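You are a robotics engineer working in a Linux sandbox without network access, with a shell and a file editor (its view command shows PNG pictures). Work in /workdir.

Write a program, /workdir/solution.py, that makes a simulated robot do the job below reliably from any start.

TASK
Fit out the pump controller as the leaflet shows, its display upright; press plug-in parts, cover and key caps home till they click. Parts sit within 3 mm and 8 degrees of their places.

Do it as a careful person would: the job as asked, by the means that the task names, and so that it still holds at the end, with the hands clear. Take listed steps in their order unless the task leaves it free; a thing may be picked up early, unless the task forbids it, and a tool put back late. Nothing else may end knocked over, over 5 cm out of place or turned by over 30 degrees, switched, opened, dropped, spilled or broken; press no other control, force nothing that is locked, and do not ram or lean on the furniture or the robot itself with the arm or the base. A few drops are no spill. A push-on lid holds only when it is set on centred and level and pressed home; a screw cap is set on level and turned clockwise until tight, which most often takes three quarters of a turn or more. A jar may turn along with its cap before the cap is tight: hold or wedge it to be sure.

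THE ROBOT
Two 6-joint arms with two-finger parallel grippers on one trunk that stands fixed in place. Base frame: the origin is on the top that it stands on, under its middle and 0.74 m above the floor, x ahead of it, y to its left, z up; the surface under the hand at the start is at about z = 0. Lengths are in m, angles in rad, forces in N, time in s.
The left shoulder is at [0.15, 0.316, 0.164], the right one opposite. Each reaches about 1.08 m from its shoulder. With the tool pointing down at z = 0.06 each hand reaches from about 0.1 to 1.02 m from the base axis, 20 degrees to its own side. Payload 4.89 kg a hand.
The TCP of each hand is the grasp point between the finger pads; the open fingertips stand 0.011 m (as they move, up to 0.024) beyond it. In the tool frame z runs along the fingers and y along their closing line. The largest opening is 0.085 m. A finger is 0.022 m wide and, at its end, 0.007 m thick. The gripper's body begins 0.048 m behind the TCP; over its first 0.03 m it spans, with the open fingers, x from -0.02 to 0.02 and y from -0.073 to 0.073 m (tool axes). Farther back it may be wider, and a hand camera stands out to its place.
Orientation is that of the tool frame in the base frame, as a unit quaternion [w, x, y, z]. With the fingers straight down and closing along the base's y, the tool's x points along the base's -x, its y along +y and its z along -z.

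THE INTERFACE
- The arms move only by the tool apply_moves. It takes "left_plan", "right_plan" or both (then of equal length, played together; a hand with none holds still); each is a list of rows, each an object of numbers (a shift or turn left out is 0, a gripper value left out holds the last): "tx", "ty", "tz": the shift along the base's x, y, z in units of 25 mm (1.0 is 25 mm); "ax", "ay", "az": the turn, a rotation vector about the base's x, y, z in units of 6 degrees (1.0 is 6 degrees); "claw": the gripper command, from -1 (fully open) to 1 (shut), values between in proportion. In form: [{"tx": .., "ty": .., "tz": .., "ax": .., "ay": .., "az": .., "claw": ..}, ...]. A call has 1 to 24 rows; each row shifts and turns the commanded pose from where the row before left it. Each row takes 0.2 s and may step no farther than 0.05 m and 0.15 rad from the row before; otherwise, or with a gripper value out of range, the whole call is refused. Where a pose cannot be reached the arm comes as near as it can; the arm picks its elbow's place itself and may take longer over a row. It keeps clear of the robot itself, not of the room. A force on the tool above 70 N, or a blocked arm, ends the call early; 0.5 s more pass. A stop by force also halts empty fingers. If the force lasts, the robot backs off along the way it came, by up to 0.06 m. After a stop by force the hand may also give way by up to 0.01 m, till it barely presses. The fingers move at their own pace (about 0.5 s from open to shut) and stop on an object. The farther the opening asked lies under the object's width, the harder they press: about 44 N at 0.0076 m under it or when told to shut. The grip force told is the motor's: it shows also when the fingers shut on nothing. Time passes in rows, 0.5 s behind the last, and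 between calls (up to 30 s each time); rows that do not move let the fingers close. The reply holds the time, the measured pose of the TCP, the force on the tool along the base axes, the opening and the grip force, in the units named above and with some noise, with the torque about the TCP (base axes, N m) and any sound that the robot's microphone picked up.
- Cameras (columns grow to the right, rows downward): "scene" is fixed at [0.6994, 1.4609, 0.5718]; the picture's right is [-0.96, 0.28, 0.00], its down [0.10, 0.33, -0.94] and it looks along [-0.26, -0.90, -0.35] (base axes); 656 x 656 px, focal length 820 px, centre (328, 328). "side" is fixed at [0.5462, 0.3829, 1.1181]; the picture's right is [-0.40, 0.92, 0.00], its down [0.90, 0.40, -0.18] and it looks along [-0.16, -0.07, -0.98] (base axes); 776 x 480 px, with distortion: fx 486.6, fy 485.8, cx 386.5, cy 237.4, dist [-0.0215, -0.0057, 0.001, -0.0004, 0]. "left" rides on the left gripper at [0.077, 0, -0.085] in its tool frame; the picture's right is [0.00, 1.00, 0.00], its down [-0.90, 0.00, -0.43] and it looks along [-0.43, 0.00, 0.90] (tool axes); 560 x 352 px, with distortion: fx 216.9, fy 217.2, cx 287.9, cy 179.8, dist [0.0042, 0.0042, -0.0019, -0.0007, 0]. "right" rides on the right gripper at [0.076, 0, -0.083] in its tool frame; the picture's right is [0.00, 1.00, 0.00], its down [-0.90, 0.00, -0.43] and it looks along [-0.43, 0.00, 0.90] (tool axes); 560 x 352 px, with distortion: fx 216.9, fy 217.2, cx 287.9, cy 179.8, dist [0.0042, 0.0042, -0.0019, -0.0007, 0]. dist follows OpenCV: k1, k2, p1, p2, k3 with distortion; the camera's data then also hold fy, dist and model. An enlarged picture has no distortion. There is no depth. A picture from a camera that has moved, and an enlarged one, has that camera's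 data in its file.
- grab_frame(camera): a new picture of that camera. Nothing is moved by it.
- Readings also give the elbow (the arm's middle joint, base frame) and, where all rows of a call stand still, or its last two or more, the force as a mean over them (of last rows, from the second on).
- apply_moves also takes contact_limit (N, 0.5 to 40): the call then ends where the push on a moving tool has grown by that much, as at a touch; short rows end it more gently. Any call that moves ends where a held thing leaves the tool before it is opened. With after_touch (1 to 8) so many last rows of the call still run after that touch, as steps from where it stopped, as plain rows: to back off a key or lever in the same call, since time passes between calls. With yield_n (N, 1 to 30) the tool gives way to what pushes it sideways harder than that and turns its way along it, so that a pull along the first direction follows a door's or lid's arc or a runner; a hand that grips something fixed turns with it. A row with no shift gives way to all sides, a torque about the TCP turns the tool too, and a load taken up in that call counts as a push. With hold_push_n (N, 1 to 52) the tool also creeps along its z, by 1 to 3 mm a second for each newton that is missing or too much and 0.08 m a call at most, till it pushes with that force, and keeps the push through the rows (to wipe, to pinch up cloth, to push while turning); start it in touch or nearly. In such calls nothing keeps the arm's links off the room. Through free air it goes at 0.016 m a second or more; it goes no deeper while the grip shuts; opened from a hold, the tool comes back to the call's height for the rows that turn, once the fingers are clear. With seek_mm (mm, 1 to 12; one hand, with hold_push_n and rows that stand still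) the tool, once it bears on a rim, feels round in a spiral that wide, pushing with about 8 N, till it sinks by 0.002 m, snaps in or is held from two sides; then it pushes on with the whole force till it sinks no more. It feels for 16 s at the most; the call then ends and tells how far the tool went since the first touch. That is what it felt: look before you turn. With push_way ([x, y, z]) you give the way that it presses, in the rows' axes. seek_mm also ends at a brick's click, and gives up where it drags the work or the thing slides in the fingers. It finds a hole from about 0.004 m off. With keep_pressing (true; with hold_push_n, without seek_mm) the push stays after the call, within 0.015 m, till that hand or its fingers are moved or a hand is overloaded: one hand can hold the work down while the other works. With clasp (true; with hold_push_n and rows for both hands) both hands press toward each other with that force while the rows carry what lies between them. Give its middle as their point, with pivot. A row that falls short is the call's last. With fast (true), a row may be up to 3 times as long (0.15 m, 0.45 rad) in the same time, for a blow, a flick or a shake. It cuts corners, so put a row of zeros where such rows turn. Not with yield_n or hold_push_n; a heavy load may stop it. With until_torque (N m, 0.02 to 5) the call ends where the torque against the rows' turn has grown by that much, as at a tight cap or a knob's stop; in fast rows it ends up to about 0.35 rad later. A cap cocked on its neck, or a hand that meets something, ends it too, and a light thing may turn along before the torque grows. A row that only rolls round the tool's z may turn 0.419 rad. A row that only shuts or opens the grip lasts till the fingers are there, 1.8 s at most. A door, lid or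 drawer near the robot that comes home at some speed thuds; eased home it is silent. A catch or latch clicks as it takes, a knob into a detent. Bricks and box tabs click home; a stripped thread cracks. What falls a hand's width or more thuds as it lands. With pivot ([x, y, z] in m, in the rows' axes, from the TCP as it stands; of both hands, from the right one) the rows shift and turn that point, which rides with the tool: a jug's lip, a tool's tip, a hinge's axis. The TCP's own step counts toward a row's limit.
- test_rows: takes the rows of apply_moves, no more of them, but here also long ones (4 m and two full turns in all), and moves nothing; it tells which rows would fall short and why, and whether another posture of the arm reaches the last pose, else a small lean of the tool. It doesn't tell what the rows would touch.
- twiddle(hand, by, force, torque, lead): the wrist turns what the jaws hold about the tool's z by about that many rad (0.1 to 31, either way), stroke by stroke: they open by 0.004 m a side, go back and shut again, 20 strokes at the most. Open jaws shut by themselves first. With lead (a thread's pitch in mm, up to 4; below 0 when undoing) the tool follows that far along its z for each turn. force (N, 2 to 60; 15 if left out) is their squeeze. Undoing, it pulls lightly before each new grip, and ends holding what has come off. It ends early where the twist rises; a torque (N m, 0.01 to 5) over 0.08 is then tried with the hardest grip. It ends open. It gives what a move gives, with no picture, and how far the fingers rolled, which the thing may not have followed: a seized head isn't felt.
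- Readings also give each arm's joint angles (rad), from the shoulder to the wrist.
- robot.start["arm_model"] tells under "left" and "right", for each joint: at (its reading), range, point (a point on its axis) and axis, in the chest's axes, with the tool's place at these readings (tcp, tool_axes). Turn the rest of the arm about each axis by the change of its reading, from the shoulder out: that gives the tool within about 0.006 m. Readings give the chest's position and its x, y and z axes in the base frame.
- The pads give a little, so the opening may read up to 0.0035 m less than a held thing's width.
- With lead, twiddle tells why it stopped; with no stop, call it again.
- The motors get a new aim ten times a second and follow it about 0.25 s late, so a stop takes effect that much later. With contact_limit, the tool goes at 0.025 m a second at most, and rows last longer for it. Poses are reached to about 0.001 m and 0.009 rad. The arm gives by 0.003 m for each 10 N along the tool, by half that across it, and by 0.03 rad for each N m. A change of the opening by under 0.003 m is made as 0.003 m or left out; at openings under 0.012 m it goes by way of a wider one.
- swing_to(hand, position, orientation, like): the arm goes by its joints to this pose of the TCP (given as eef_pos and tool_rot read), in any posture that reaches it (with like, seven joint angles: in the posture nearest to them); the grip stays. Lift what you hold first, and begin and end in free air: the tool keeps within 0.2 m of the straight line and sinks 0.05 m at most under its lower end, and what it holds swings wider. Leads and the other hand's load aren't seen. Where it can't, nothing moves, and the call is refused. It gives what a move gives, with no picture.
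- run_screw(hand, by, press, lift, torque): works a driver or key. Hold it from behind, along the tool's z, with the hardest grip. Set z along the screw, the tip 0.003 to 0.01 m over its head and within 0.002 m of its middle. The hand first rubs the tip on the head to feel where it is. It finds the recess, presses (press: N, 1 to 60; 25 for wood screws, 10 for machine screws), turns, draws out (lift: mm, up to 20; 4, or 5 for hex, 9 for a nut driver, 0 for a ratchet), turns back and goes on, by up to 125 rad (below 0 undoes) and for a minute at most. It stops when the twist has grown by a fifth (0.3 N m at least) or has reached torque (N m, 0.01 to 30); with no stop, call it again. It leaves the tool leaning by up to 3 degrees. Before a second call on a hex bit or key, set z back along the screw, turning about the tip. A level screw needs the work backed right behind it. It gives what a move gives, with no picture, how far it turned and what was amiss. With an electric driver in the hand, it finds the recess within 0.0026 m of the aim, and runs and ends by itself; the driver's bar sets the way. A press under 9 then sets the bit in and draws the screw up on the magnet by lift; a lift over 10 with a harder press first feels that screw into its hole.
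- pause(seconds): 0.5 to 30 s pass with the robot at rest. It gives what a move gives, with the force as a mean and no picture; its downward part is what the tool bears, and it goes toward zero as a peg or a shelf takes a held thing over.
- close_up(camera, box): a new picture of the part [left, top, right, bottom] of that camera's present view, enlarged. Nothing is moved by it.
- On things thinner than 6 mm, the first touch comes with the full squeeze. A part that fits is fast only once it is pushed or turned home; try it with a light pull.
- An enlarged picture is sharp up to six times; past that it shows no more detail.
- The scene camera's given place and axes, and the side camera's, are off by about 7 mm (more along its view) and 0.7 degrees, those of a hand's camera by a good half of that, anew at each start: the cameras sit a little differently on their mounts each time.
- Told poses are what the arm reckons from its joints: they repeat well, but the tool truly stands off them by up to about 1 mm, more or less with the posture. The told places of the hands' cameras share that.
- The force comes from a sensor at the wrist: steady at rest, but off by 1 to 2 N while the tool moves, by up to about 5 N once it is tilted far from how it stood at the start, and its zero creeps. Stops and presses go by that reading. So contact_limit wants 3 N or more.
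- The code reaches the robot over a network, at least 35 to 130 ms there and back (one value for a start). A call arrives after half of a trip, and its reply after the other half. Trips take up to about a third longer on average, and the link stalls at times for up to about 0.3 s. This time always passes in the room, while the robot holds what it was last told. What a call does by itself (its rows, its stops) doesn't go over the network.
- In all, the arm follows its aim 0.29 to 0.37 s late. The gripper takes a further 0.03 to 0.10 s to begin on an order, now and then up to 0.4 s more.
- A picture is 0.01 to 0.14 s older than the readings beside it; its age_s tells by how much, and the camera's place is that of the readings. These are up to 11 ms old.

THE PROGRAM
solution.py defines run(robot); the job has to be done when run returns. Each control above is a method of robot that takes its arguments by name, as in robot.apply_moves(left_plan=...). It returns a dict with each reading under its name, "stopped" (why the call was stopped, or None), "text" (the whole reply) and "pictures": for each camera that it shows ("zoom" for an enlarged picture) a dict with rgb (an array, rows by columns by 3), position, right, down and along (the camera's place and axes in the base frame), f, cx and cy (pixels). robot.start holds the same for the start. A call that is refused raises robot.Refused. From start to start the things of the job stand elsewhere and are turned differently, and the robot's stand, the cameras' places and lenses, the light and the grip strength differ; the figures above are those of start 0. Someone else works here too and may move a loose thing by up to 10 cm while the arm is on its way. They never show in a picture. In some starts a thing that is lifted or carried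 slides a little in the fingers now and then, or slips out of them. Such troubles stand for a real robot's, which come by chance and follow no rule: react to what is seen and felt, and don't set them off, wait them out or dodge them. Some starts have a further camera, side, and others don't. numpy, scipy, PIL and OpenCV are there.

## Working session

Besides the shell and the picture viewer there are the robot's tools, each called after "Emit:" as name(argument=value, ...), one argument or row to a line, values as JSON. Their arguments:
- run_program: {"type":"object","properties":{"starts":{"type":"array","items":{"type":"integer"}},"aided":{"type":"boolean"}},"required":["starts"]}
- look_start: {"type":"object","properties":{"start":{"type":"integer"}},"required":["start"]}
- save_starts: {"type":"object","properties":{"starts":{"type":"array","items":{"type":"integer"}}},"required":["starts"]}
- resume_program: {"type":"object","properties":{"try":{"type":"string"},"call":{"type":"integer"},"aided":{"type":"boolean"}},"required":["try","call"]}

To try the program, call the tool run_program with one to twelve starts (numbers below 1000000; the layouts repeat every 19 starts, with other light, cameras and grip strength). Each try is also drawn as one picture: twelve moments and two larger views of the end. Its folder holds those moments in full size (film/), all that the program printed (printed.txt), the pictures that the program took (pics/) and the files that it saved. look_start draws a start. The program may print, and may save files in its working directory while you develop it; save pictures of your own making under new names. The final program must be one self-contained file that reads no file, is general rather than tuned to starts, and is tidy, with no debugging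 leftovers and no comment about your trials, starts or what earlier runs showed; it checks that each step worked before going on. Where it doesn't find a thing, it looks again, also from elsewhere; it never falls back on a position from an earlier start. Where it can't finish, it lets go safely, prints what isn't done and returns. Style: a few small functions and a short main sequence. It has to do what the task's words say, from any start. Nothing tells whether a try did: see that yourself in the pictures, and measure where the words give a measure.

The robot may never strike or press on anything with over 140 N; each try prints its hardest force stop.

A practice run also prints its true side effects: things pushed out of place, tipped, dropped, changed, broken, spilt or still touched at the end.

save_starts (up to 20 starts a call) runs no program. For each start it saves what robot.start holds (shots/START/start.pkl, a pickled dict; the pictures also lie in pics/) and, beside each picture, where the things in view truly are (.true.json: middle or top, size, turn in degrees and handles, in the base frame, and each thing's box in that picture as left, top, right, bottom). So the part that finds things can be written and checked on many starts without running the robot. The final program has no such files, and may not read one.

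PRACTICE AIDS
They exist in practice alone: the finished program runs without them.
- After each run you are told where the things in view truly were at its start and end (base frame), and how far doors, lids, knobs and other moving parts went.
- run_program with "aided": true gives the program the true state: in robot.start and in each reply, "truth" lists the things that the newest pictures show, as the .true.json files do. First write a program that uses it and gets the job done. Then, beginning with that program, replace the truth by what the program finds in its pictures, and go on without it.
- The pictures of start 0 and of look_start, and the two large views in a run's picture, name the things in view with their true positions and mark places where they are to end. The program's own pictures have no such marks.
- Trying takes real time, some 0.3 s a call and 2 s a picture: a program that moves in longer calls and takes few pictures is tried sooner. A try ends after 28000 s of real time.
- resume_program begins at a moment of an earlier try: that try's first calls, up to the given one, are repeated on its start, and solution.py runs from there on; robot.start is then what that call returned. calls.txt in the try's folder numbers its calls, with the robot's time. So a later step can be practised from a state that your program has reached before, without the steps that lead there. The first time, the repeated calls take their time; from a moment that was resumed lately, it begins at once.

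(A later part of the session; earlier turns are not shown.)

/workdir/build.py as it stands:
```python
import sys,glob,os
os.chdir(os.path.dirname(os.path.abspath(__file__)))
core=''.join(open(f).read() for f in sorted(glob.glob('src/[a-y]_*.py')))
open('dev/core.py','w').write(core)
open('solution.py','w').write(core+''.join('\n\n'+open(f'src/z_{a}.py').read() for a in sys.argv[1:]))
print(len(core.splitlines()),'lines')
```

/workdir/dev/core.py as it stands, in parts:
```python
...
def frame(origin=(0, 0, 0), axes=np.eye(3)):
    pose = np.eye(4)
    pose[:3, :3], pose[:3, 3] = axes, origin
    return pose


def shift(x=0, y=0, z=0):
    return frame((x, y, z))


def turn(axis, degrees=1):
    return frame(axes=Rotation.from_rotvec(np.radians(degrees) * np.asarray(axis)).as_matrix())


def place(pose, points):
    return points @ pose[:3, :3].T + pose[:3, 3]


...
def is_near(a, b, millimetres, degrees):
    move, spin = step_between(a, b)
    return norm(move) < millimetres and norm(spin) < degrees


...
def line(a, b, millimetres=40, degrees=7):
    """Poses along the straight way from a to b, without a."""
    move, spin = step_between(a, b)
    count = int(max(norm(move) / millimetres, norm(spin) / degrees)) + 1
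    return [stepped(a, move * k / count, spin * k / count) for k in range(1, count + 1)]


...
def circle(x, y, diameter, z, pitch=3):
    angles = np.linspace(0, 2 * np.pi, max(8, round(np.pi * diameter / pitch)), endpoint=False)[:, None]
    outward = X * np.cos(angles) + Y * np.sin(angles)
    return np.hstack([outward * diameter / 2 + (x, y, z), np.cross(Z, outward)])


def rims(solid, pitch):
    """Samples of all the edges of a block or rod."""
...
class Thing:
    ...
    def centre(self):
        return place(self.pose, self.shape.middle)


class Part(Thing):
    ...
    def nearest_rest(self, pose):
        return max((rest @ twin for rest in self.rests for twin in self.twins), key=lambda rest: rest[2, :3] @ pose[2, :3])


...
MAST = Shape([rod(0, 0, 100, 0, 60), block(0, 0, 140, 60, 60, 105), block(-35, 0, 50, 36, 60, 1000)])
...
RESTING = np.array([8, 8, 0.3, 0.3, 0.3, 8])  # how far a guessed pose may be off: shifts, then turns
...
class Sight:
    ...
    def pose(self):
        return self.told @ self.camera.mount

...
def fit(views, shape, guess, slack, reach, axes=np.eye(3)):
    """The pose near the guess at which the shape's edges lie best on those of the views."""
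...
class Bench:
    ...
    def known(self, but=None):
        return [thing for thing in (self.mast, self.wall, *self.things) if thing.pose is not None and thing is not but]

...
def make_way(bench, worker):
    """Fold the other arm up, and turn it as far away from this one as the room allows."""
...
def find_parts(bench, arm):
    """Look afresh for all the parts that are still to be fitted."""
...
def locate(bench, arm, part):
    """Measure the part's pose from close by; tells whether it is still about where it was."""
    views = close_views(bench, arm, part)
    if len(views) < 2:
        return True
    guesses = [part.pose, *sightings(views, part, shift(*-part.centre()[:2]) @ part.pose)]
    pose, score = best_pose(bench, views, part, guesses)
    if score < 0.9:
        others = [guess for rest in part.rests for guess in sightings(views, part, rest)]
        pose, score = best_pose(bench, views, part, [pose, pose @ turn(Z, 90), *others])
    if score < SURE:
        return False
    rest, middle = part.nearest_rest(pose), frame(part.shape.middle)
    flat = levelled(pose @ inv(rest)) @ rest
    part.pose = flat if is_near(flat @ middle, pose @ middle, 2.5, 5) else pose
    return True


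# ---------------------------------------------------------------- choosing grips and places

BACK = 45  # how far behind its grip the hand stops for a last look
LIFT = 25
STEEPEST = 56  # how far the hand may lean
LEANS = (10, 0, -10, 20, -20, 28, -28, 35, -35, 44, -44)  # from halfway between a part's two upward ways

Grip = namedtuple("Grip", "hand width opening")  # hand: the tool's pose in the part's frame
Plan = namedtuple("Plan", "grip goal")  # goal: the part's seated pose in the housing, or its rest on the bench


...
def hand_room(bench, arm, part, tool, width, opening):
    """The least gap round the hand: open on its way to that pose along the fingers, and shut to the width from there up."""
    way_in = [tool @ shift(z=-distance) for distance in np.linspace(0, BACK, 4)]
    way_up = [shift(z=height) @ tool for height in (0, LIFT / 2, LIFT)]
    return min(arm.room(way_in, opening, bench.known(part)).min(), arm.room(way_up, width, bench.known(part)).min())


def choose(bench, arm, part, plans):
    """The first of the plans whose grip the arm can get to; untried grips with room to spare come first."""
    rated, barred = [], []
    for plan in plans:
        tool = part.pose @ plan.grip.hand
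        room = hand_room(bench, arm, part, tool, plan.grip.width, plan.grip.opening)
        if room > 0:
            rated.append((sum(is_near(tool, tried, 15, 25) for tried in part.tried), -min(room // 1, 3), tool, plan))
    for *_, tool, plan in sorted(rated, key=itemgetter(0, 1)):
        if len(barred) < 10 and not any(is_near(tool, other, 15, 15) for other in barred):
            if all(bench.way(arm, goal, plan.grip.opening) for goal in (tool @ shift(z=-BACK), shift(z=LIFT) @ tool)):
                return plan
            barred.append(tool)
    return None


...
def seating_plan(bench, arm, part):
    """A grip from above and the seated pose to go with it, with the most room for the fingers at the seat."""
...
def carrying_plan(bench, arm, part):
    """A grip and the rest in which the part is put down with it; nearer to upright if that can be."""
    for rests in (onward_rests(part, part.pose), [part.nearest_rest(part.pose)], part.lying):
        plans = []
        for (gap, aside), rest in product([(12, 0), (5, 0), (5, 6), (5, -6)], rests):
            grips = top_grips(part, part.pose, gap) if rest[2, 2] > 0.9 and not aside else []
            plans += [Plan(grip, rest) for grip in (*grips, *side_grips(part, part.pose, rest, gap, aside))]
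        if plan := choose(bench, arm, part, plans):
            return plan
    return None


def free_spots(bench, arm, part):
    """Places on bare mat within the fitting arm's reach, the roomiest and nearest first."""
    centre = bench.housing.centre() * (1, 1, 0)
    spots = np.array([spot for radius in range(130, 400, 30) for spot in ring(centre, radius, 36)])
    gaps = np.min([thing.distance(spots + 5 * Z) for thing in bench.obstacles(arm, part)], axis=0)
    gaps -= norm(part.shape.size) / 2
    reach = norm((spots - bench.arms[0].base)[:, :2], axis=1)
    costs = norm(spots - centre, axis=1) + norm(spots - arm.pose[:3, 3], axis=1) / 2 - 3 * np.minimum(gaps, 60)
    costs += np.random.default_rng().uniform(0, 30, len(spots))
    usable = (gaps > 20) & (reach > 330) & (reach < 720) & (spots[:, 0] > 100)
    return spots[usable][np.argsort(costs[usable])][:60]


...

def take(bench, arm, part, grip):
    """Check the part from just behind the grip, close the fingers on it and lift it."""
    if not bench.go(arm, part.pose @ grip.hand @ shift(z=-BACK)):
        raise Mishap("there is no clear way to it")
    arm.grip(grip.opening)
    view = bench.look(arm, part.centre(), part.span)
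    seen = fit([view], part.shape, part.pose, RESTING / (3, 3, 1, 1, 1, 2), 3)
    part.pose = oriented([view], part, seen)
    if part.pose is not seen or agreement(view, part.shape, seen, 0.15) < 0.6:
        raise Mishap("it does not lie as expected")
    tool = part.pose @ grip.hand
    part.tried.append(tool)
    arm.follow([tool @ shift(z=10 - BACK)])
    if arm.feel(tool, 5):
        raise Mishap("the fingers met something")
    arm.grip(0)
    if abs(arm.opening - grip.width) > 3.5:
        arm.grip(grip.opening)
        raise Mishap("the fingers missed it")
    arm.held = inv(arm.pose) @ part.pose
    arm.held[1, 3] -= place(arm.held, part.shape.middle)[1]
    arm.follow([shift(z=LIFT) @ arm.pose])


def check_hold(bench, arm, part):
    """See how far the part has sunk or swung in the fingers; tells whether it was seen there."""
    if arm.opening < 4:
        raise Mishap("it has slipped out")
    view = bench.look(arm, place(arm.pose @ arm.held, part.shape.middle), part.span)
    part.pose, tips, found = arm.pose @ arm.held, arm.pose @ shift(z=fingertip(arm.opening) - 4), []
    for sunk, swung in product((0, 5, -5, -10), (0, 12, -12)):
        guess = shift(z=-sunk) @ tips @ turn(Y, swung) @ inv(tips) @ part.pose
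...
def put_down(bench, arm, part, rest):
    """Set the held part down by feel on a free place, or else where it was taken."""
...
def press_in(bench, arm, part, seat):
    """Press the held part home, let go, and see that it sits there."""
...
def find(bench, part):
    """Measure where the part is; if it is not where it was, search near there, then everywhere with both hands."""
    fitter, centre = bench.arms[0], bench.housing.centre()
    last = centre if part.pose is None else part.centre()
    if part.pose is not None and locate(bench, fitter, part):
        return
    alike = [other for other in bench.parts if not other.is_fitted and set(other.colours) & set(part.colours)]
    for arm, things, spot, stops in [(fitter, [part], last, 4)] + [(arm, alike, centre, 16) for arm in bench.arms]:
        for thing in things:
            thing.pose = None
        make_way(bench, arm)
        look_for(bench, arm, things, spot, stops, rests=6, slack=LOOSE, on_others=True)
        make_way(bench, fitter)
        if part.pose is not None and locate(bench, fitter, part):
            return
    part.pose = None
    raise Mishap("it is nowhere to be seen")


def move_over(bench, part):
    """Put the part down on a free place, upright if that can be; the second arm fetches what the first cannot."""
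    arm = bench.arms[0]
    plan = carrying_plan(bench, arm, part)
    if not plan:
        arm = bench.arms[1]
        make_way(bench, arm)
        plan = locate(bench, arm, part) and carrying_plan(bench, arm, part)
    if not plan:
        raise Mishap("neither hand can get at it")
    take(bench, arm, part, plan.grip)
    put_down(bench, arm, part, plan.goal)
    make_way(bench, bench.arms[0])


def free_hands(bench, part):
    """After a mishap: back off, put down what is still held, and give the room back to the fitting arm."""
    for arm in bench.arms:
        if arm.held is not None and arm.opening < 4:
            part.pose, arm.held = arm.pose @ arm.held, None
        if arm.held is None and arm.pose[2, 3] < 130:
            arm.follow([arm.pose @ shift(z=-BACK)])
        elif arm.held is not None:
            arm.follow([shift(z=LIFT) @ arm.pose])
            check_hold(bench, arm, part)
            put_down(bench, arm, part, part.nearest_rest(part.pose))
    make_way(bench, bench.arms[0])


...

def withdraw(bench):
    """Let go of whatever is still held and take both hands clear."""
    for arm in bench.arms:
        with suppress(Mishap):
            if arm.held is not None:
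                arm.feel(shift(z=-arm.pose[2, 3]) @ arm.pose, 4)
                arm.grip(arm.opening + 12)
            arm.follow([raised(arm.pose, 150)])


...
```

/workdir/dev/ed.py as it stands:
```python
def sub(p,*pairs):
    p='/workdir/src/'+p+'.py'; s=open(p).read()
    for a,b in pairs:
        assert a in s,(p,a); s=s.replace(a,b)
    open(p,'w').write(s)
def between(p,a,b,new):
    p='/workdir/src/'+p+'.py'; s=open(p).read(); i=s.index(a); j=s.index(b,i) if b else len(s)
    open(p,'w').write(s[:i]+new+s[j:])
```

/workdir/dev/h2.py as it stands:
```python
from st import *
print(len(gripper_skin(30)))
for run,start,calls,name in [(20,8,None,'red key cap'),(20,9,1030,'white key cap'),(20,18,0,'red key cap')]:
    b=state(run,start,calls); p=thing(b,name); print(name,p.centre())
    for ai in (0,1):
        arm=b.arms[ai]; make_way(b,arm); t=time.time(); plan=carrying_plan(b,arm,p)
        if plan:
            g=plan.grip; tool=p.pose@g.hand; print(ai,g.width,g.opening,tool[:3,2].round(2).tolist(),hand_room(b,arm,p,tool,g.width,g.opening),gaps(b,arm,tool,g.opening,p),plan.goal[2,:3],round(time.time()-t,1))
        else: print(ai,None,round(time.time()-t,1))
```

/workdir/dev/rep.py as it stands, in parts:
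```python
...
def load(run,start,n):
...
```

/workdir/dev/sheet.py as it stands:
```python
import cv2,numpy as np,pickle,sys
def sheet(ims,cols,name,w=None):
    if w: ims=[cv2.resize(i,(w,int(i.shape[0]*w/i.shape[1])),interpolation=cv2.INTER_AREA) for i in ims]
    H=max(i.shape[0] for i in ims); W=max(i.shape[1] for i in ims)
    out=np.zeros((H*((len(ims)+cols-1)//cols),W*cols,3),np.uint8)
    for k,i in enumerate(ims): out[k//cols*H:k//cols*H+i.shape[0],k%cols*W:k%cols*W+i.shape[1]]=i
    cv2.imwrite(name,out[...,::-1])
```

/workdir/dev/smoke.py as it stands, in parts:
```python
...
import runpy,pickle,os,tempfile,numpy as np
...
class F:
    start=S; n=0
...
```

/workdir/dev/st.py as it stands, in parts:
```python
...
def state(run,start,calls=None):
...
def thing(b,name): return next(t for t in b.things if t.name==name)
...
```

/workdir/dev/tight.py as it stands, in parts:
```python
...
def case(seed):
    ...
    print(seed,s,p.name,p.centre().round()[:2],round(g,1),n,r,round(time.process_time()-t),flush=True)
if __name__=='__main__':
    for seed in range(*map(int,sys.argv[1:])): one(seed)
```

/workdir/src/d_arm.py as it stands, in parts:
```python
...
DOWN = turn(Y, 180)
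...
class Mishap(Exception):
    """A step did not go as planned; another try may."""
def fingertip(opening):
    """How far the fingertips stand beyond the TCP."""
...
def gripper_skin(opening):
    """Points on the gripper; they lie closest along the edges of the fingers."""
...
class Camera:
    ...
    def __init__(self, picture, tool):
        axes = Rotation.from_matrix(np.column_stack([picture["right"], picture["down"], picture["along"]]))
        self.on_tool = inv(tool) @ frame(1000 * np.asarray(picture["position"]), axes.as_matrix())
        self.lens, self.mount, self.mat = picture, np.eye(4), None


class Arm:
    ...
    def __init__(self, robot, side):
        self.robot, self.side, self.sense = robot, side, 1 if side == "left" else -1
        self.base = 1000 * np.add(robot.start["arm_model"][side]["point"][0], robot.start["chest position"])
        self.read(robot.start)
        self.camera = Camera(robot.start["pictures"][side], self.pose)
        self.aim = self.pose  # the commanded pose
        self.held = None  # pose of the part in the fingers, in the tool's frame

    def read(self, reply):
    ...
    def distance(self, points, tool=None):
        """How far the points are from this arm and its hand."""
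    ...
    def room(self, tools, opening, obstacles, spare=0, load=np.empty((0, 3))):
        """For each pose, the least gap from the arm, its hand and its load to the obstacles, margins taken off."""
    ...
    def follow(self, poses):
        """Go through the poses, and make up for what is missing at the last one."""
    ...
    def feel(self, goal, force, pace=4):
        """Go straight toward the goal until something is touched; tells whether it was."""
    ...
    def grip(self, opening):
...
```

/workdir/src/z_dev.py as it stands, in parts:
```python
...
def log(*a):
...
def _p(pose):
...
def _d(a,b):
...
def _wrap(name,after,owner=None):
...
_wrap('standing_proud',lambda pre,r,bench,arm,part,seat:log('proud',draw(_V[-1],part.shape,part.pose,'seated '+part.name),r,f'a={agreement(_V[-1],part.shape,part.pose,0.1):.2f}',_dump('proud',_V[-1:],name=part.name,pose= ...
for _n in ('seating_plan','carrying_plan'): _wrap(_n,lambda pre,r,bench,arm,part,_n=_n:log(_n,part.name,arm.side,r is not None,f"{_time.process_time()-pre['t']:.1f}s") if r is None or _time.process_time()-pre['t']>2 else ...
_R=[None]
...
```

```bash
cd /workdir && cat src/z_skip.py src/z_dbg.py; python3 - <<'E'
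import sys; sys.path.insert(0,'dev')
from ed import *
sub('f_job',('''LIFT = 25
''','''LIFT = 25
SHOVE = 45  # how far a part is pushed to get it out of a tight place
'''),
('''Plan = namedtuple("Plan", "grip goal")  # goal: the part's seated pose in the housing, or its rest on the bench
''','''Plan = namedtuple("Plan", "grip goal")  # goal: the part's seated pose in the housing, its rest on the bench, or a shift
'''),
('''        room = hand_room(bench, arm, part, tool, plan.grip.width, plan.grip.opening)
        if room > 0:
            rated.append((sum(is_near(tool, tried, 15, 25) for tried in part.tried), -min(room // 1, 3), tool, plan))
''','''        tries = sum(is_near(tool, tried, 15, 25) for tried in part.tried)
        if tries < 2 and (room := hand_room(bench, arm, part, tool, plan.grip.width, plan.grip.opening)) > 0:
            rated.append((tries, -min(room // 1, 3), tool, plan))
'''),
('''def free_spots(''','''def shoves(bench, arm, part, heading):
    """The plans by which the shut fingertips can push the part along that heading."""
    ahead = shift(*part.centre()[:2]) @ turn(Z, heading)
    rear = place(inv(ahead) @ part.pose, part.shape.skin(4))[:, 0].min()
    for lean, roll, aside in product((0, 15, -15, 30, -30), (0, 90, 180, 270), (0, 5, -5)):
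        hand = turn(Z, roll) @ turn(Y, lean) @ DOWN @ shift(z=-fingertip(0))
        skin = place(hand, gripper_skin(0))
        skin -= Z * skin[:, 2].min()
        front = skin[skin[:, 2] < 2 * part.centre()[2], 0].max()
        tool = ahead @ shift(rear - front - 3, aside, 3 + 11 * abs(hand[2, 0])) @ hand
        push = frame(SHOVE * ahead[:3, 0])
        if arm.room(line(tool, push @ tool, 12), 0, bench.known(part)).min() > 0:
            yield Plan(Grip(inv(part.pose) @ tool, 0, 0), push)


def shoving_plan(bench, arm, part):
    """A push that takes the part into more room and against nothing."""
    skin, gaps = place(part.pose, part.shape.skin(4)), {}
    for heading in range(0, 360, 15):
        moved = skin + np.outer(np.arange(0, 3 * SHOVE, SHOVE / 9), turn(Z, heading)[:3, 0])[:, None]
        gaps[heading] = np.min([thing.distance(moved) for thing in bench.known(part)], axis=(0, 2))
    usable = [heading for heading, gap in gaps.items() if gap[:10].min() > min(gap[0], 1) - 1.5]
    for heading in sorted(usable, key=lambda heading: -np.minimum(np.maximum.accumulate(gaps[heading]), 25).sum()):
        if plan := choose(bench, arm, part, shoves(bench, arm, part, heading)):
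            return plan
    return None


def free_spots('''),
('''def take(bench, arm, part, grip):
    """Check the part from just behind the grip, close the fingers on it and lift it."""
''','''def reach_for(bench, arm, part, grip):
    """Check the part from just behind the grip, then feel the fingers into place."""
'''),
('''        raise Mishap("the fingers met something")
    arm.grip(0)
''','''        raise Mishap("the fingers met something")


def shove(bench, arm, part, plan):
    """Push the part gently along the bench."""
    reach_for(bench, arm, part, plan.grip)
    start = arm.aim
    arm.feel(plan.goal @ start, 6)
    part.pose = arm.pose @ inv(start) @ part.pose
    arm.follow([line(arm.pose, start, 5)[0], arm.pose @ shift(z=-BACK)])


def take(bench, arm, part, grip):
    """Close the fingers on the part and lift it."""
    reach_for(bench, arm, part, grip)
    arm.grip(0)
'''))
between('f_job','def move_over(','def free_hands(','''def carry(bench, arm, part, plan):
    take(bench, arm, part, plan.grip)
    put_down(bench, arm, part, plan.goal)


def move_over(bench, part):
    """Put the part on a free place, upright if that can be; if no hand can grip it, push it out of its tight place."""
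    for (planner, action), arm in product([(carrying_plan, carry), (shoving_plan, shove)], bench.arms):
        make_way(bench, arm)
        if (arm is bench.arms[0] or locate(bench, arm, part)) and (plan := planner(bench, arm, part)):
            action(bench, arm, part, plan)
            return make_way(bench, bench.arms[0])
    raise Mishap("neither hand can get at it")


''')
E
python3 build.py dev; cat > dev/tight2.py <<'E'
from tight import *
def run1(b,p):
    steps=''
    for k in range(5):
        make_way(b,b.arms[0])
        if seating_plan(b,b.arms[0],p): return steps+'S'
        if carrying_plan(b,b.arms[0],p): return steps+'C'
        make_way(b,b.arms[1])
        if k and carrying_plan(b,b.arms[1],p): return steps+'H'
        for arm in b.arms:
            make_way(b,arm); t=time.process_time(); plan=shoving_plan(b,arm,p)
            if plan: break
        if not plan: return steps+'!'
        tool=p.pose@plan.grip.hand; p.tried.append(tool)
        steps+=f'push[{arm.side[0]} {plan.goal[:2,3].round()} {tool[:3,2].round(1).tolist()} r={hand_room(b,arm,p,tool,0,0):.1f} own={p.distance(place(tool,gripper_skin(0))).min():.1f} {time.process_time()-t:.0f}s] '; p.pose=plan.goal@p.pose
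    return steps+'loop'
for a in sys.argv[1:]:
    if a=='s8': b=state(20,8); p=thing(b,'red key cap'); n=''
    else: s,b,p,g,n=case(int(a))
    print(a,p.name,p.centre().round()[:2],n,run1(b,p),flush=True)
E
export OMP_NUM_THREADS=1; (timeout 570 python3 dev/tight2.py s8 6 12 16 20 34 42 74 120 132 150 156 > v/t0.txt 2>&1 &  timeout 570 python3 dev/tight2.py 1 5 9 19 47 53 75 99 119 125 159 167 169 > v/t1.txt 2>&1; wait); cat v/t0.txt v/t1.txt
```

```text
_persist=persist
def persist(bench,part):
    if bench.parts.index(part)>=8: _persist(bench,part)
def _way(pre,r,bench,arm,goal,opening,part=None):
    if r is None:
        log('NOWAY',arm.side,_p(arm.pose),_p(goal),opening,{getattr(o,'name','arm'):arm.room([arm.pose,goal],opening,[o],12).round().tolist() for o in bench.obstacles(arm,part)},'other',_p(bench.other(arm).pose))
_wrap('way',_way,Bench)
def run(robot):
    bench=Bench(_Counting(robot)); find_housing(bench)
    bench.arms.sort(key=lambda arm: norm(arm.base - bench.housing.centre()))
    make_way(bench,bench.arms[1]); calibrate(bench,bench.arms[1])
1506 lines
s8 red key cap [87. 59.]  !
6 red fuse [516. 152.] display push[l [23. 39.] [-0.2, 0.1, -1.0] r=0.6 own=6.9 4s] C
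12 blue relay [609. 302.] black holder push[l [39. 22.] [-0.4, -0.2, -0.9] r=0.1 own=5.5 4s] C
16 red fuse [621. 316.] black holder push[l [39. 22.] [-0.2, 0.4, -0.9] r=0.3 own=7.1 5s] C
20 blue relay [459. 411.] black holder push[l [23. 39.] [-0.0, 0.0, -1.0] r=4.0 own=3.6 2s] C
34 grey plug [264. 214.] housing !
42 black key cap [392.  95.] housing push[l [43. 12.] [-0.1, 0.2, -1.0] r=4.0 own=4.8 1s] C
74 yellow key cap [326. 129.] grey holder !
120 white key cap [118.  44.] grey holder push[l [-32.  32.] [-0.2, -0.2, -1.0] r=3.5 own=4.1 5s] C
132 orange plug [613. 302.] black holder push[l [39. 22.] [-0.2, 0.4, -0.9] r=2.4 own=6.2 3s] C
150 grey plug [246. 192.] grey holder push[r [ 32. -32.] [0.4, -0.4, -0.9] r=4.0 own=4.7 4s] !
156 orange plug [523. 223.] housing !
1 red fuse [614. 306.] black holder push[l [-23. -39.] [-0.4, 0.3, -0.9] r=2.6 own=8.1 5s] C
5 white key cap [160.   4.] grey holder push[l [ 32. -32.] [-0.4, 0.4, -0.9] r=4.0 own=7.0 6s] C
9 yellow key cap [129.  29.] grey holder push[l [ 39. -23.] [-0.4, 0.3, -0.9] r=1.8 own=8.2 5s] C
19 black relay [533. 285.] black holder push[l [ 32. -32.] [0.0, -0.0, -1.0] r=4.0 own=3.1 2s] C
47 black key cap [122. -13.] grey holder !
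53 grey plug [452. 394.] black holder !
75 green plug [529. 299.] black holder push[l [ 23. -39.] [0.0, 0.0, -1.0] r=1.0 own=4.0 2s] C
99 red fuse [447.  47.] display push[l [-23. -39.] [-0.2, 0.1, -1.0] r=4.0 own=6.0 2s] C
119 red key cap [134.  26.] grey holder push[l [ 39. -23.] [-0.1, -0.2, -1.0] r=4.0 own=3.9 6s] C
125 white key cap [74. 78.] grey holder push[l [23. 39.] [-0.1, -0.2, -1.0] r=0.7 own=5.1 5s] C
159 white key cap [187. 157.] grey holder push[l [32. 32.] [0.0, 0.0, -1.0] r=4.0 own=3.3 6s] C
167 orange plug [490. 190.] housing push[l [-23. -39.] [-0.0, -0.0, -1.0] r=0.7 own=3.0 7s] C
169 yellow fuse [390. 353.] display !
```

```bash
cd /workdir && cat > dev/top.py <<'E'
from tight import *
from sheet import sheet
def top(b,p,R=110,k=2,text=''):
    c=p.centre(); xs=np.arange(-R,R,1/k); G=np.dstack(np.meshgrid(c[0]+xs,c[1]-xs,0.)).reshape(len(xs),-1,3)[::2,::2]
    im=np.full(G.shape,255,np.uint8)
    for z,col in [(4,200),(10,170),(20,130),(40,90),(80,50)]:
        for t in b.known(p): im[t.distance(G+z*Z)<0]=col
    im[p.distance(G+6*Z)<0]=(255,0,0); im=cv2.resize(im,None,fx=2,fy=2,interpolation=0); cv2.putText(im,text,(4,20),0,0.6,(0,0,255),2); return im
if __name__=='__main__':
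  ims=[]
  for a in sys.argv[1:]:
    if a=='s8': b=state(20,8); p=thing(b,'red key cap')
    else: s,b,p,g,n=case(int(a))
    ims.append(top(b,p,text=a+' '+p.name))
  sheet(ims,4,'v/a.jpg',375)
E
python3 dev/top.py s8 34 74 150 156 47 53 169
```

```text
(no output)
```

View /workdir/v/a.jpg

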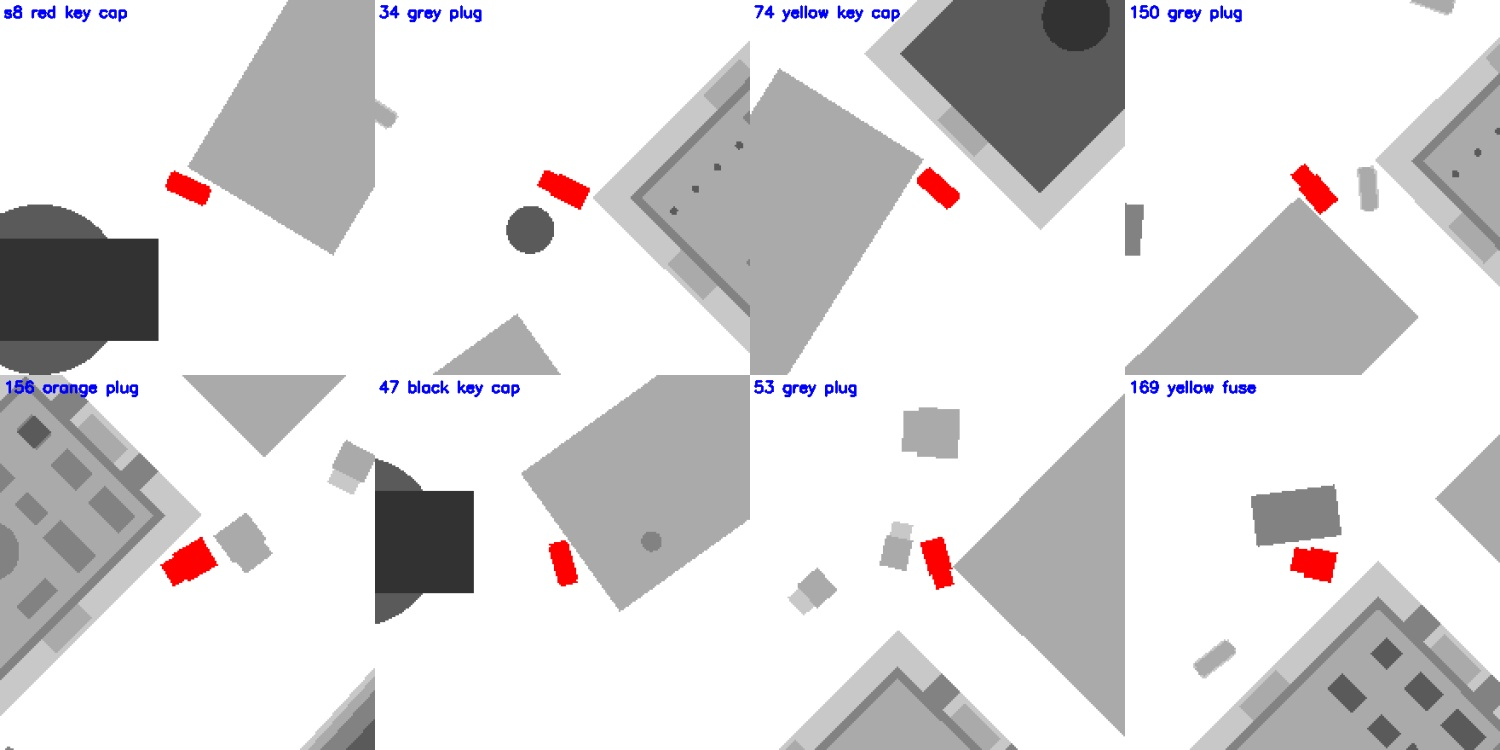

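```bash
cd /workdir && python3 - <<'E'
import cv2,numpy as np,glob
import sys; sys.path.insert(0,'dev')
from rep import *
ims=[]
for f in sorted(glob.glob('runs/020_start8/pics/*'))[:12]: print(f)
im=cv2.imread('runs/020_start8/film/11_1969s.png'); print(im.shape)
E
cp runs/020_start8/film/11_1969s.png v/b.png
```

```text
runs/020_start8/pics/000_left.json
runs/020_start8/pics/000_left.png
runs/020_start8/pics/000_right.json
runs/020_start8/pics/000_right.png
runs/020_start8/pics/000_scene.json
runs/020_start8/pics/000_scene.png
runs/020_start8/pics/000_side.json
runs/020_start8/pics/000_side.png
runs/020_start8/pics/013_zoom.json
runs/020_start8/pics/013_zoom.png
runs/020_start8/pics/014_zoom.json
runs/020_start8/pics/014_zoom.png
(400, 640, 3)
```

View /workdir/v/b.png

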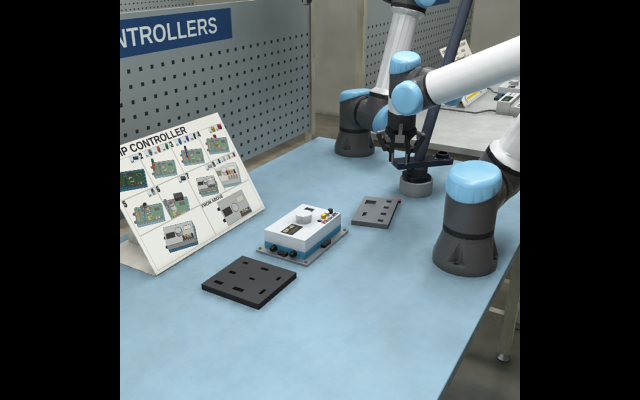

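```bash
cd /workdir && cat > dev/m1.py <<'E'
from rep import *
import json
from PIL import Image
# overlay the mast model on wide hand pictures that show it
ims=[]
for f in sorted(glob.glob('runs/020_start[18]/pics/*_zoom.json')):
    J=json.load(open(f)); 
    if J['f']>260: continue
    R=np.column_stack([J['right'],J['down'],J['along']]); P=frame(1000*np.array(J['position']),R)
    loc=place(inv(P),np.array([[0,0,80.]]))[0]
    if loc[2]<50: continue
    u=loc[:2]/loc[2]*J['f']+[J['cx'],J['cy']]
    if not(70<u[0]<490 and 60<u[1]<250) or norm(loc)>480: continue
    if any(norm(P[:3,3]-q)<130 for q,_ in ims): continue
    im=cv2.imread(f.replace('.json','.png'))[...,::-1]; im=(255*(im/255)**0.6).astype(np.uint8); im=cv2.resize(im,None,fx=2,fy=2,interpolation=cv2.INTER_CUBIC)
    pts=np.vstack([rims(s,5)[:,:3] for s in np.column_stack([MAST.centres,MAST.halves,MAST.is_round])]); l=place(inv(P),pts); l=l[l[:,2]>10]
    for a in (l[:,:2]/l[:,2:]*J['f']+[J['cx'],J['cy']])*2: cv2.circle(im,(int(a[0]),int(a[1])),1,(255,0,255),-1)
    x,y=np.clip((u*2-250).astype(int),0,[1120-500,704-500]); ims.append((P[:3,3],im[y:y+500,x:x+500])); print(f,P[:3,3])
sheet([i for _,i in ims[:6]],3,'v/a.jpg',500)
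E
python3 dev/m1.py
```

```text
runs/020_start1/pics/1527_zoom.json [213.4 239.3 384.1]
runs/020_start1/pics/1538_zoom.json [289.2 106.4 384.2]
```

View /workdir/v/a.jpg

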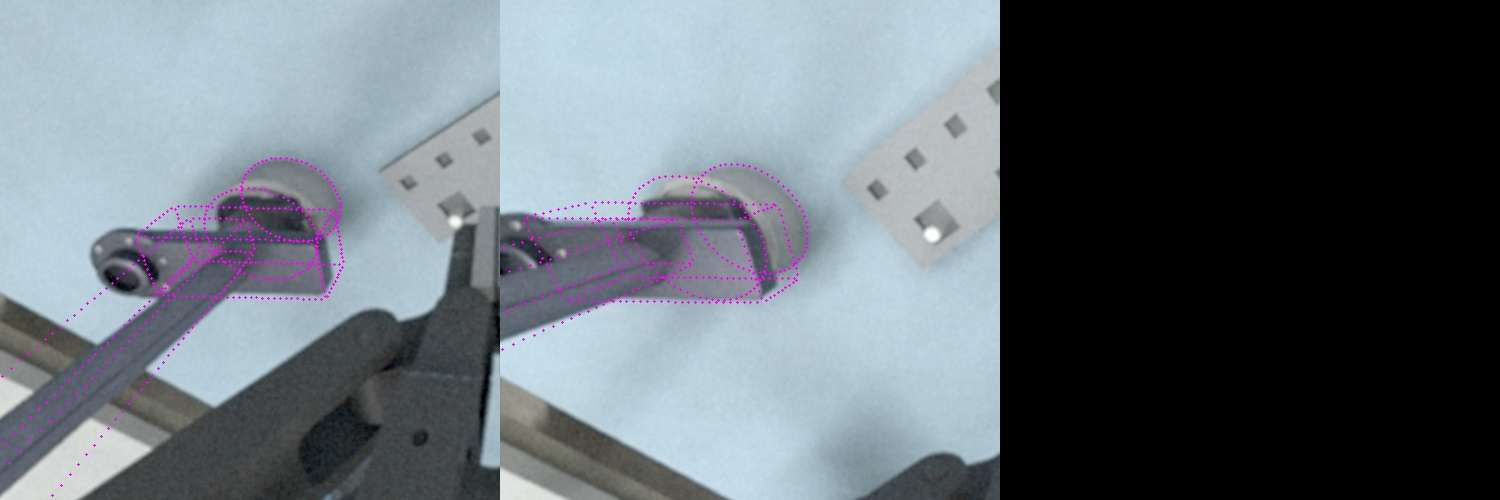

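```bash
cd /workdir && python3 - <<'E'
import sys; sys.path.insert(0,'dev')
from ed import *
sub('d_arm',('''        self.held = None  # pose of the part in the fingers, in the tool's frame
''','''        self.part, self.held = None, None  # the part in the fingers, and its pose in the tool's frame
'''))
sub('f_job',('[(12, 0), (5, 0), (5, 6), (5, -6)]','[(12, 0), (5, 0), (5, 5), (5, -5), (5, 8), (5, -8)]'),
('''    for lean, roll, aside in product((0, 15, -15, 30, -30), (0, 90, 180, 270), (0, 5, -5)):
        hand = turn(Z, roll) @ turn(Y, lean) @ DOWN @ shift(z=-fingertip(0))
        skin = place(hand, gripper_skin(0))
        skin -= Z * skin[:, 2].min()
        front = skin[skin[:, 2] < 2 * part.centre()[2], 0].max()
        tool = ahead @ shift(rear - front - 3, aside, 3 + 11 * abs(hand[2, 0])) @ hand
        push = frame(SHOVE * ahead[:3, 0])
''','''    push = frame(SHOVE * ahead[:3, 0])
    for lean, roll, aside in product((0, 15, -15, 30, -30), (0, 90, 180, 270), (0, 0.4, -0.4, 0.8, -0.8)):
        hand = turn(Z, roll) @ turn(Y, lean) @ DOWN @ shift(z=-fingertip(0))
        skin = place(hand, gripper_skin(0))
        floor = skin[:, 2].min() - 3
        front = skin[skin[:, 2] - floor < 2 * part.centre()[2], 0].max()
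        tool = ahead @ shift(rear - front - 3, aside * (11 if roll % 180 else 7), -floor) @ hand
'''),
('''    arm.held = inv(arm.pose) @ part.pose
    arm.held[1, 3]''','''    arm.part, arm.held = part, inv(arm.pose) @ part.pose
    arm.held[1, 3]'''))
between('f_job','def move_over(','def withdraw(','''def move_over(bench, part):
    """Put the part on a free place, upright if that can be, or else push it into more room; tells whether a hand could."""
    for (planner, action), arm in product([(carrying_plan, carry), (shoving_plan, shove)], bench.arms):
        make_way(bench, arm)
        if (arm is bench.arms[0] or locate(bench, arm, part)) and (plan := planner(bench, arm, part)):
            action(bench, arm, part, plan)
            return True
    return False


def move_neighbour(bench, part):
    """Take away a loose part that hems this one in."""
    loose = [other for other in bench.known(part) if other in bench.parts and not other.is_fitted]
    for gap, other in sorted(((other.distance(part.centre()[None])[0], other) for other in loose), key=itemgetter(0)):
        if gap < 60:
            find(bench, other)
            if move_over(bench, other):
                return
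    raise Mishap("neither hand can get at it")


def free_hands(bench):
    """After a mishap: back off, and put down what is still held."""
    for arm in bench.arms:
        if arm.held is not None and arm.opening < 4:
            arm.part.pose, arm.held = arm.pose @ arm.held, None
        if arm.held is None and arm.pose[2, 3] < 130:
            arm.follow([arm.pose @ shift(z=-BACK)])
        elif arm.held is not None:
            arm.follow([shift(z=LIFT) @ arm.pose])
            check_hold(bench, arm, arm.part)
            put_down(bench, arm, arm.part, arm.part.nearest_rest(arm.part.pose))
    make_way(bench, bench.arms[0])


def fit_part(bench, part):
    arm = bench.arms[0]
    for _ in range(6):
        find(bench, part)
        if plan := seating_plan(bench, arm, part):
            take(bench, arm, part, plan.grip)
            return press_in(bench, arm, part, plan.goal)
        if not move_over(bench, part):
            move_neighbour(bench, part)
    raise Mishap("it cannot be taken from above")


def persist(bench, part, tries=10):
    """Fit the part, beginning afresh after each mishap, and looking round again when they keep coming."""
    for count in range(tries):
        try:
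            if count:
                free_hands(bench)
            if count % 3 == 2:
                find_parts(bench, bench.arms[0])
            return fit_part(bench, part)
        except Mishap as mishap:
            print(f"{part.name}: {mishap}")
    free_hands(bench)
    raise Mishap(f"the {part.name} could not be fitted")


''')
sub('f_job',('''    last = centre if part.pose is None else part.centre()
    if part.pose''','''    last = centre if part.pose is None else part.centre()
    make_way(bench, fitter)
    if part.pose'''))
s=open('src/z_dev.py').read()
s=s.replace("for _n in ('seating_plan','carrying_plan'):","_wrap('shove',lambda pre,r,bench,arm,part,plan:log('shove',part.name,arm.side,plan.goal[:2,3].round(),'tool',_p(arm.pose),'went',_d(pre['pose'][0],part.pose)))\nfor _n in ('seating_plan','carrying_plan','shoving_plan'):")
open('src/z_dev.py','w').write(s)
E
python3 build.py dev; export OMP_NUM_THREADS=1; (timeout 570 python3 dev/tight2.py s8 34 74 150 156 47 53 169 > v/t0.txt 2>&1 &  timeout 570 python3 dev/h2.py > v/t1.txt 2>&1; wait); cat v/t0.txt v/t1.txt
```

```text
1519 lines
s8 red key cap [87. 59.]  C
34 grey plug [264. 214.] housing push[l [-32.  32.] [-0.2, -0.2, -1.0] r=0.1 own=3.1 4s] C
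74 yellow key cap [326. 129.] grey holder !
150 grey plug [246. 192.] grey holder push[l [ 32. -32.] [0.4, 0.4, -0.9] r=4.0 own=3.2 6s] !
156 orange plug [523. 223.] housing !
47 black key cap [122. -13.] grey holder push[l [ 23. -39.] [-0.2, -0.1, -1.0] r=0.6 own=3.5 8s] C
53 grey plug [452. 394.] black holder !
169 yellow fuse [390. 353.] display !
934
red key cap [87.2 59.5  6. ]
0 26.0 31.0 [-0.14, -0.31, -0.94] 0.5319977558042213 {'mast/ball': (19.9, 18), 'grey holder': (2.2, [-11.0, -22.0, 11.0])} [1. 0. 0.] 3.9
1 26.0 31.0 [-0.14, -0.31, -0.94] 0.5319977558042213 {'mast/ball': (19.9, 18), 'grey holder': (2.2, [-11.0, -22.0, 11.0])} [1. 0. 0.] 4.0
white key cap [279.  191.8   6.7]
0 26.0 31.0 [0.34, 0.07, -0.94] 0.6291279446170279 {'housing': (2.2, [7.0, -16.0, 24.0]), 'grey holder': (4.5, [-11.0, 22.0, 10.0])} [1. 0. 0.] 5.0
1 26.0 31.0 [0.34, 0.07, -0.94] 0.6291279446170279 {'housing': (2.2, [7.0, -16.0, 24.0]), 'grey holder': (4.5, [-11.0, 22.0, 10.0])} [1. 0. 0.] 5.0
red key cap [86.7 56.6  6. ]
0 26.0 38.0 [-0.27, -0.2, -0.94] 2.993611347075742 {'mast/ball': (20.2, 18)} [1. 0. 0.] 3.8
1 26.0 38.0 [-0.38, -0.28, -0.88] 2.993611192653443 {'grey holder': (13.9, [-11.0, -19.0, 2.0])} [1. 0. 0.] 3.8
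```

```bash
cd /workdir && python3 - <<'E'
import sys; sys.path.insert(0,'dev')
from ed import *
sub('e_bench',('''    part.pose = flat if is_near(flat @ middle, pose @ middle, 2.5, 5) else pose
''','''    part.pose = flat if is_near(flat @ middle, pose @ middle, 2.5, 5) else pose
    for thing in bench.known():
        if thing.pockets and thing.distance(part.centre()[None]) < 30:
            thing.pose = fit(views, thing.shape, thing.pose, RESTING / (4, 4, 4, 4, 4, 16), 3)
'''),('''"""Measure the part's pose from close by; tells''','''"""Measure the part's pose from close by, and that of a holder beside it; tells'''))
E
cat > src/z_only.py <<'E'
_persist=persist
def persist(bench,part):
    if part.name in('white key cap','red key cap'): _persist(bench,part)
    elif part.name in('green plug','yellow fuse','black key cap','yellow key cap','display'):
        try:
            find(bench,part); plan=shoving_plan(bench,bench.arms[0],part)
            if plan: shove(bench,bench.arms[0],part,plan); find(bench,part)
        except Mishap as e: print(part.name,e); free_hands(bench)
E
python3 build.py dev only && python3 dev/smoke.py
```

```text
1522 lines
end 0.0 14 1
smoke ok
```

Emit:
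run_program(
  starts=[8,1,9],
)

```text
start 8: the program ran to its end; ended at 703 s after 474 calls; force stops 0; side effects: none; picture: runs/021_start8/film.png
truly, at the start (base frame, m): white capacitor middle [0.218, -0.118, 0.028], turned -9.0 degrees; green terminal plug middle [0.537, 0.203, 0.007], turned 125.0 degrees; orange terminal plug middle [0.696, 0.446, 0.007], turned 160.0 degrees; grey terminal plug middle [0.404, 0.546, 0.007], turned 162.0 degrees; black relay middle [0.586, 0.253, 0.007], turned 40.0 degrees; purple flow module middle [0.547, 0.13, 0.006], turned -62.0 degrees; blue relay middle [0.59, 0.489, 0.007], turned -60.0 degrees; red fuse middle [0.648, 0.288, 0.006], turned 61.0 degrees; yellow fuse middle [0.258, 0.299, 0.006], turned -64.0 degrees; display module middle [0.486, 0.158, 0.017], turned -103.0 degrees; controller cover middle [0.363, -0.07, 0.027], turned 129.0 degrees; red key cap middle [0.087, 0.06, 0.006], turned -114.0 degrees; yellow key cap middle [0.451, 0.057, 0.006], turned -35.0 degrees; white key cap middle [0.329, 0.1, 0.006], turned -7.0 degrees; black key cap middle [0.128, -0.029, 0.006], turned 53.0 degrees; controller leaflet middle [0.685, 0.093, 0.133], turned -135.0 degrees
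truly, at the end (base frame, m): white capacitor middle [0.218, -0.118, 0.028], turned -9.0 degrees; green terminal plug middle [0.537, 0.203, 0.007], turned 125.0 degrees; orange terminal plug middle [0.696, 0.446, 0.007], turned 160.0 degrees; grey terminal plug middle [0.404, 0.546, 0.007], turned 162.0 degrees; black relay middle [0.586, 0.253, 0.007], turned 40.0 degrees; purple flow module middle [0.547, 0.13, 0.006], turned -62.0 degrees; blue relay middle [0.59, 0.489, 0.007], turned -60.0 degrees; red fuse middle [0.648, 0.288, 0.006], turned 61.0 degrees; yellow fuse middle [0.258, 0.299, 0.006], turned -64.0 degrees; display module middle [0.486, 0.158, 0.017], turned -103.0 degrees; controller cover middle [0.363, -0.07, 0.027], turned 129.0 degrees; red key cap middle [0.368, 0.239, 0.057], turned -82.0 degrees; yellow key cap middle [0.487, 0.056, 0.006], turned 0.0 degrees; white key cap middle [0.343, 0.213, 0.057], turned 97.0 degrees; black key cap middle [0.158, -0.046, 0.006], turned 145.0 degrees; controller housing middle [0.412, 0.236, 0.03], turned -134.0 degrees
green plug it does not lie as expected
yellow fuse it does not lie as expected
display it does not lie as expected
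black key cap it is nowhere to be seen
end 703.2 474 153

start 1: the program ran to its end; ended at 649 s after 511 calls; force stops 0; side effects: none; picture: runs/021_start1/film.png
truly, at the start (base frame, m): white capacitor middle [0.246, 0.19, 0.028], turned 132.0 degrees; green terminal plug middle [0.397, 0.367, 0.007], turned 19.0 degrees; orange terminal plug middle [0.556, 0.171, 0.007], turned 130.0 degrees; grey terminal plug middle [0.215, 0.254, 0.007], turned 110.0 degrees; black relay middle [0.592, 0.203, 0.007], turned -7.0 degrees; purple flow module middle [0.495, 0.503, 0.006], turned -34.0 degrees; blue relay middle [0.266, 0.352, 0.007], turned 81.0 degrees; red fuse middle [0.37, 0.452, 0.006], turned -41.0 degrees; yellow fuse middle [0.618, 0.281, 0.006], turned -98.0 degrees; display module middle [0.496, 0.129, 0.017], turned 138.0 degrees; controller cover middle [0.313, -0.109, 0.027], turned -127.0 degrees; red key cap middle [0.155, 0.26, 0.006], turned 146.0 degrees; yellow key cap middle [0.395, 0.072, 0.006], turned -167.0 degrees; white key cap middle [0.174, 0.0, 0.017], turned 94.0 degrees; black key cap middle [0.124, 0.292, 0.006], turned -145.0 degrees; black parts holder middle [0.566, 0.389, 0.007], turned -135.0 degrees
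truly, at the end (base frame, m): white capacitor middle [0.246, 0.19, 0.028], turned 132.0 degrees; green terminal plug middle [0.372, 0.375, 0.007], turned 18.0 degrees; orange terminal plug middle [0.556, 0.171, 0.007], turned 130.0 degrees; grey terminal plug middle [0.215, 0.254, 0.007], turned 110.0 degrees; black relay middle [0.592, 0.203, 0.007], turned -7.0 degrees; purple flow module middle [0.495, 0.503, 0.006], turned -34.0 degrees; blue relay middle [0.266, 0.352, 0.007], turned 81.0 degrees; red fuse middle [0.37, 0.452, 0.006], turned -41.0 degrees; yellow fuse middle [0.659, 0.283, 0.006], turned -88.0 degrees; display module middle [0.496, 0.129, 0.017], turned 138.0 degrees; controller cover middle [0.313, -0.109, 0.027], turned -127.0 degrees; red key cap middle [0.368, 0.24, 0.057], turned -87.0 degrees; yellow key cap middle [0.395, 0.072, 0.006], turned -167.0 degrees; white key cap middle [0.342, 0.214, 0.057], turned 131.0 degrees; black key cap middle [0.123, 0.298, 0.006], turned 126.0 degrees; controller housing middle [0.412, 0.236, 0.03], turned -135.0 degrees
display it does not lie as expected
yellow key cap it does not lie as expected
end 648.7 511 99

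start 9: the program ran to its end; ended at 502 s after 379 calls; force stops 0; side effects: none; picture: runs/021_start9/film.png
truly, at the start (base frame, m): white capacitor middle [0.113, 0.253, 0.028], turned -175.0 degrees; green terminal plug middle [0.35, 0.397, 0.007], turned -112.0 degrees; orange terminal plug middle [0.555, 0.146, 0.007], turned 114.0 degrees; grey terminal plug middle [0.632, 0.494, 0.007], turned -12.0 degrees; black relay middle [0.42, 0.411, 0.007], turned -146.0 degrees; purple flow module middle [0.496, 0.564, 0.006], turned 44.0 degrees; blue relay middle [0.477, 0.461, 0.007], turned -80.0 degrees; red fuse middle [0.697, 0.478, 0.006], turned -74.0 degrees; yellow fuse middle [0.601, 0.175, 0.006], turned -110.0 degrees; display module middle [0.122, 0.169, 0.017], turned 175.0 degrees; controller cover middle [0.393, -0.126, 0.027], turned 131.0 degrees; red key cap middle [0.568, 0.251, 0.006], turned -38.0 degrees; yellow key cap middle [0.316, 0.303, 0.006], turned -19.0 degrees; white key cap middle [0.28, 0.192, 0.006], turned -173.0 degrees; black key cap middle [0.143, -0.103, 0.006], turned 41.0 degrees; controller housing middle [0.412, 0.235, 0.03], turned -135.0 degrees
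truly, at the end (base frame, m): white capacitor middle [0.113, 0.253, 0.028], turned -175.0 degrees; green terminal plug middle [0.35, 0.397, 0.007], turned -112.0 degrees; orange terminal plug middle [0.555, 0.146, 0.007], turned 114.0 degrees; grey terminal plug middle [0.632, 0.494, 0.007], turned -12.0 degrees; black relay middle [0.42, 0.411, 0.007], turned -146.0 degrees; purple flow module middle [0.496, 0.564, 0.006], turned 44.0 degrees; blue relay middle [0.477, 0.461, 0.007], turned -80.0 degrees; red fuse middle [0.697, 0.478, 0.006], turned -74.0 degrees; yellow fuse middle [0.601, 0.175, 0.006], turned -110.0 degrees; display module middle [0.122, 0.169, 0.017], turned 175.0 degrees; controller cover middle [0.393, -0.126, 0.027], turned 131.0 degrees; red key cap middle [0.368, 0.239, 0.057], turned -62.0 degrees; yellow key cap middle [0.35, 0.311, 0.006], turned 16.0 degrees; white key cap middle [0.343, 0.213, 0.057], turned 37.0 degrees; black key cap middle [0.143, -0.103, 0.006], turned 41.0 degrees; controller housing middle [0.412, 0.235, 0.03], turned -135.0 degrees
green plug it does not lie as expected
yellow fuse it does not lie as expected
display it does not lie as expected
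black key cap it does not lie as expected
end 502.4 379 63
```

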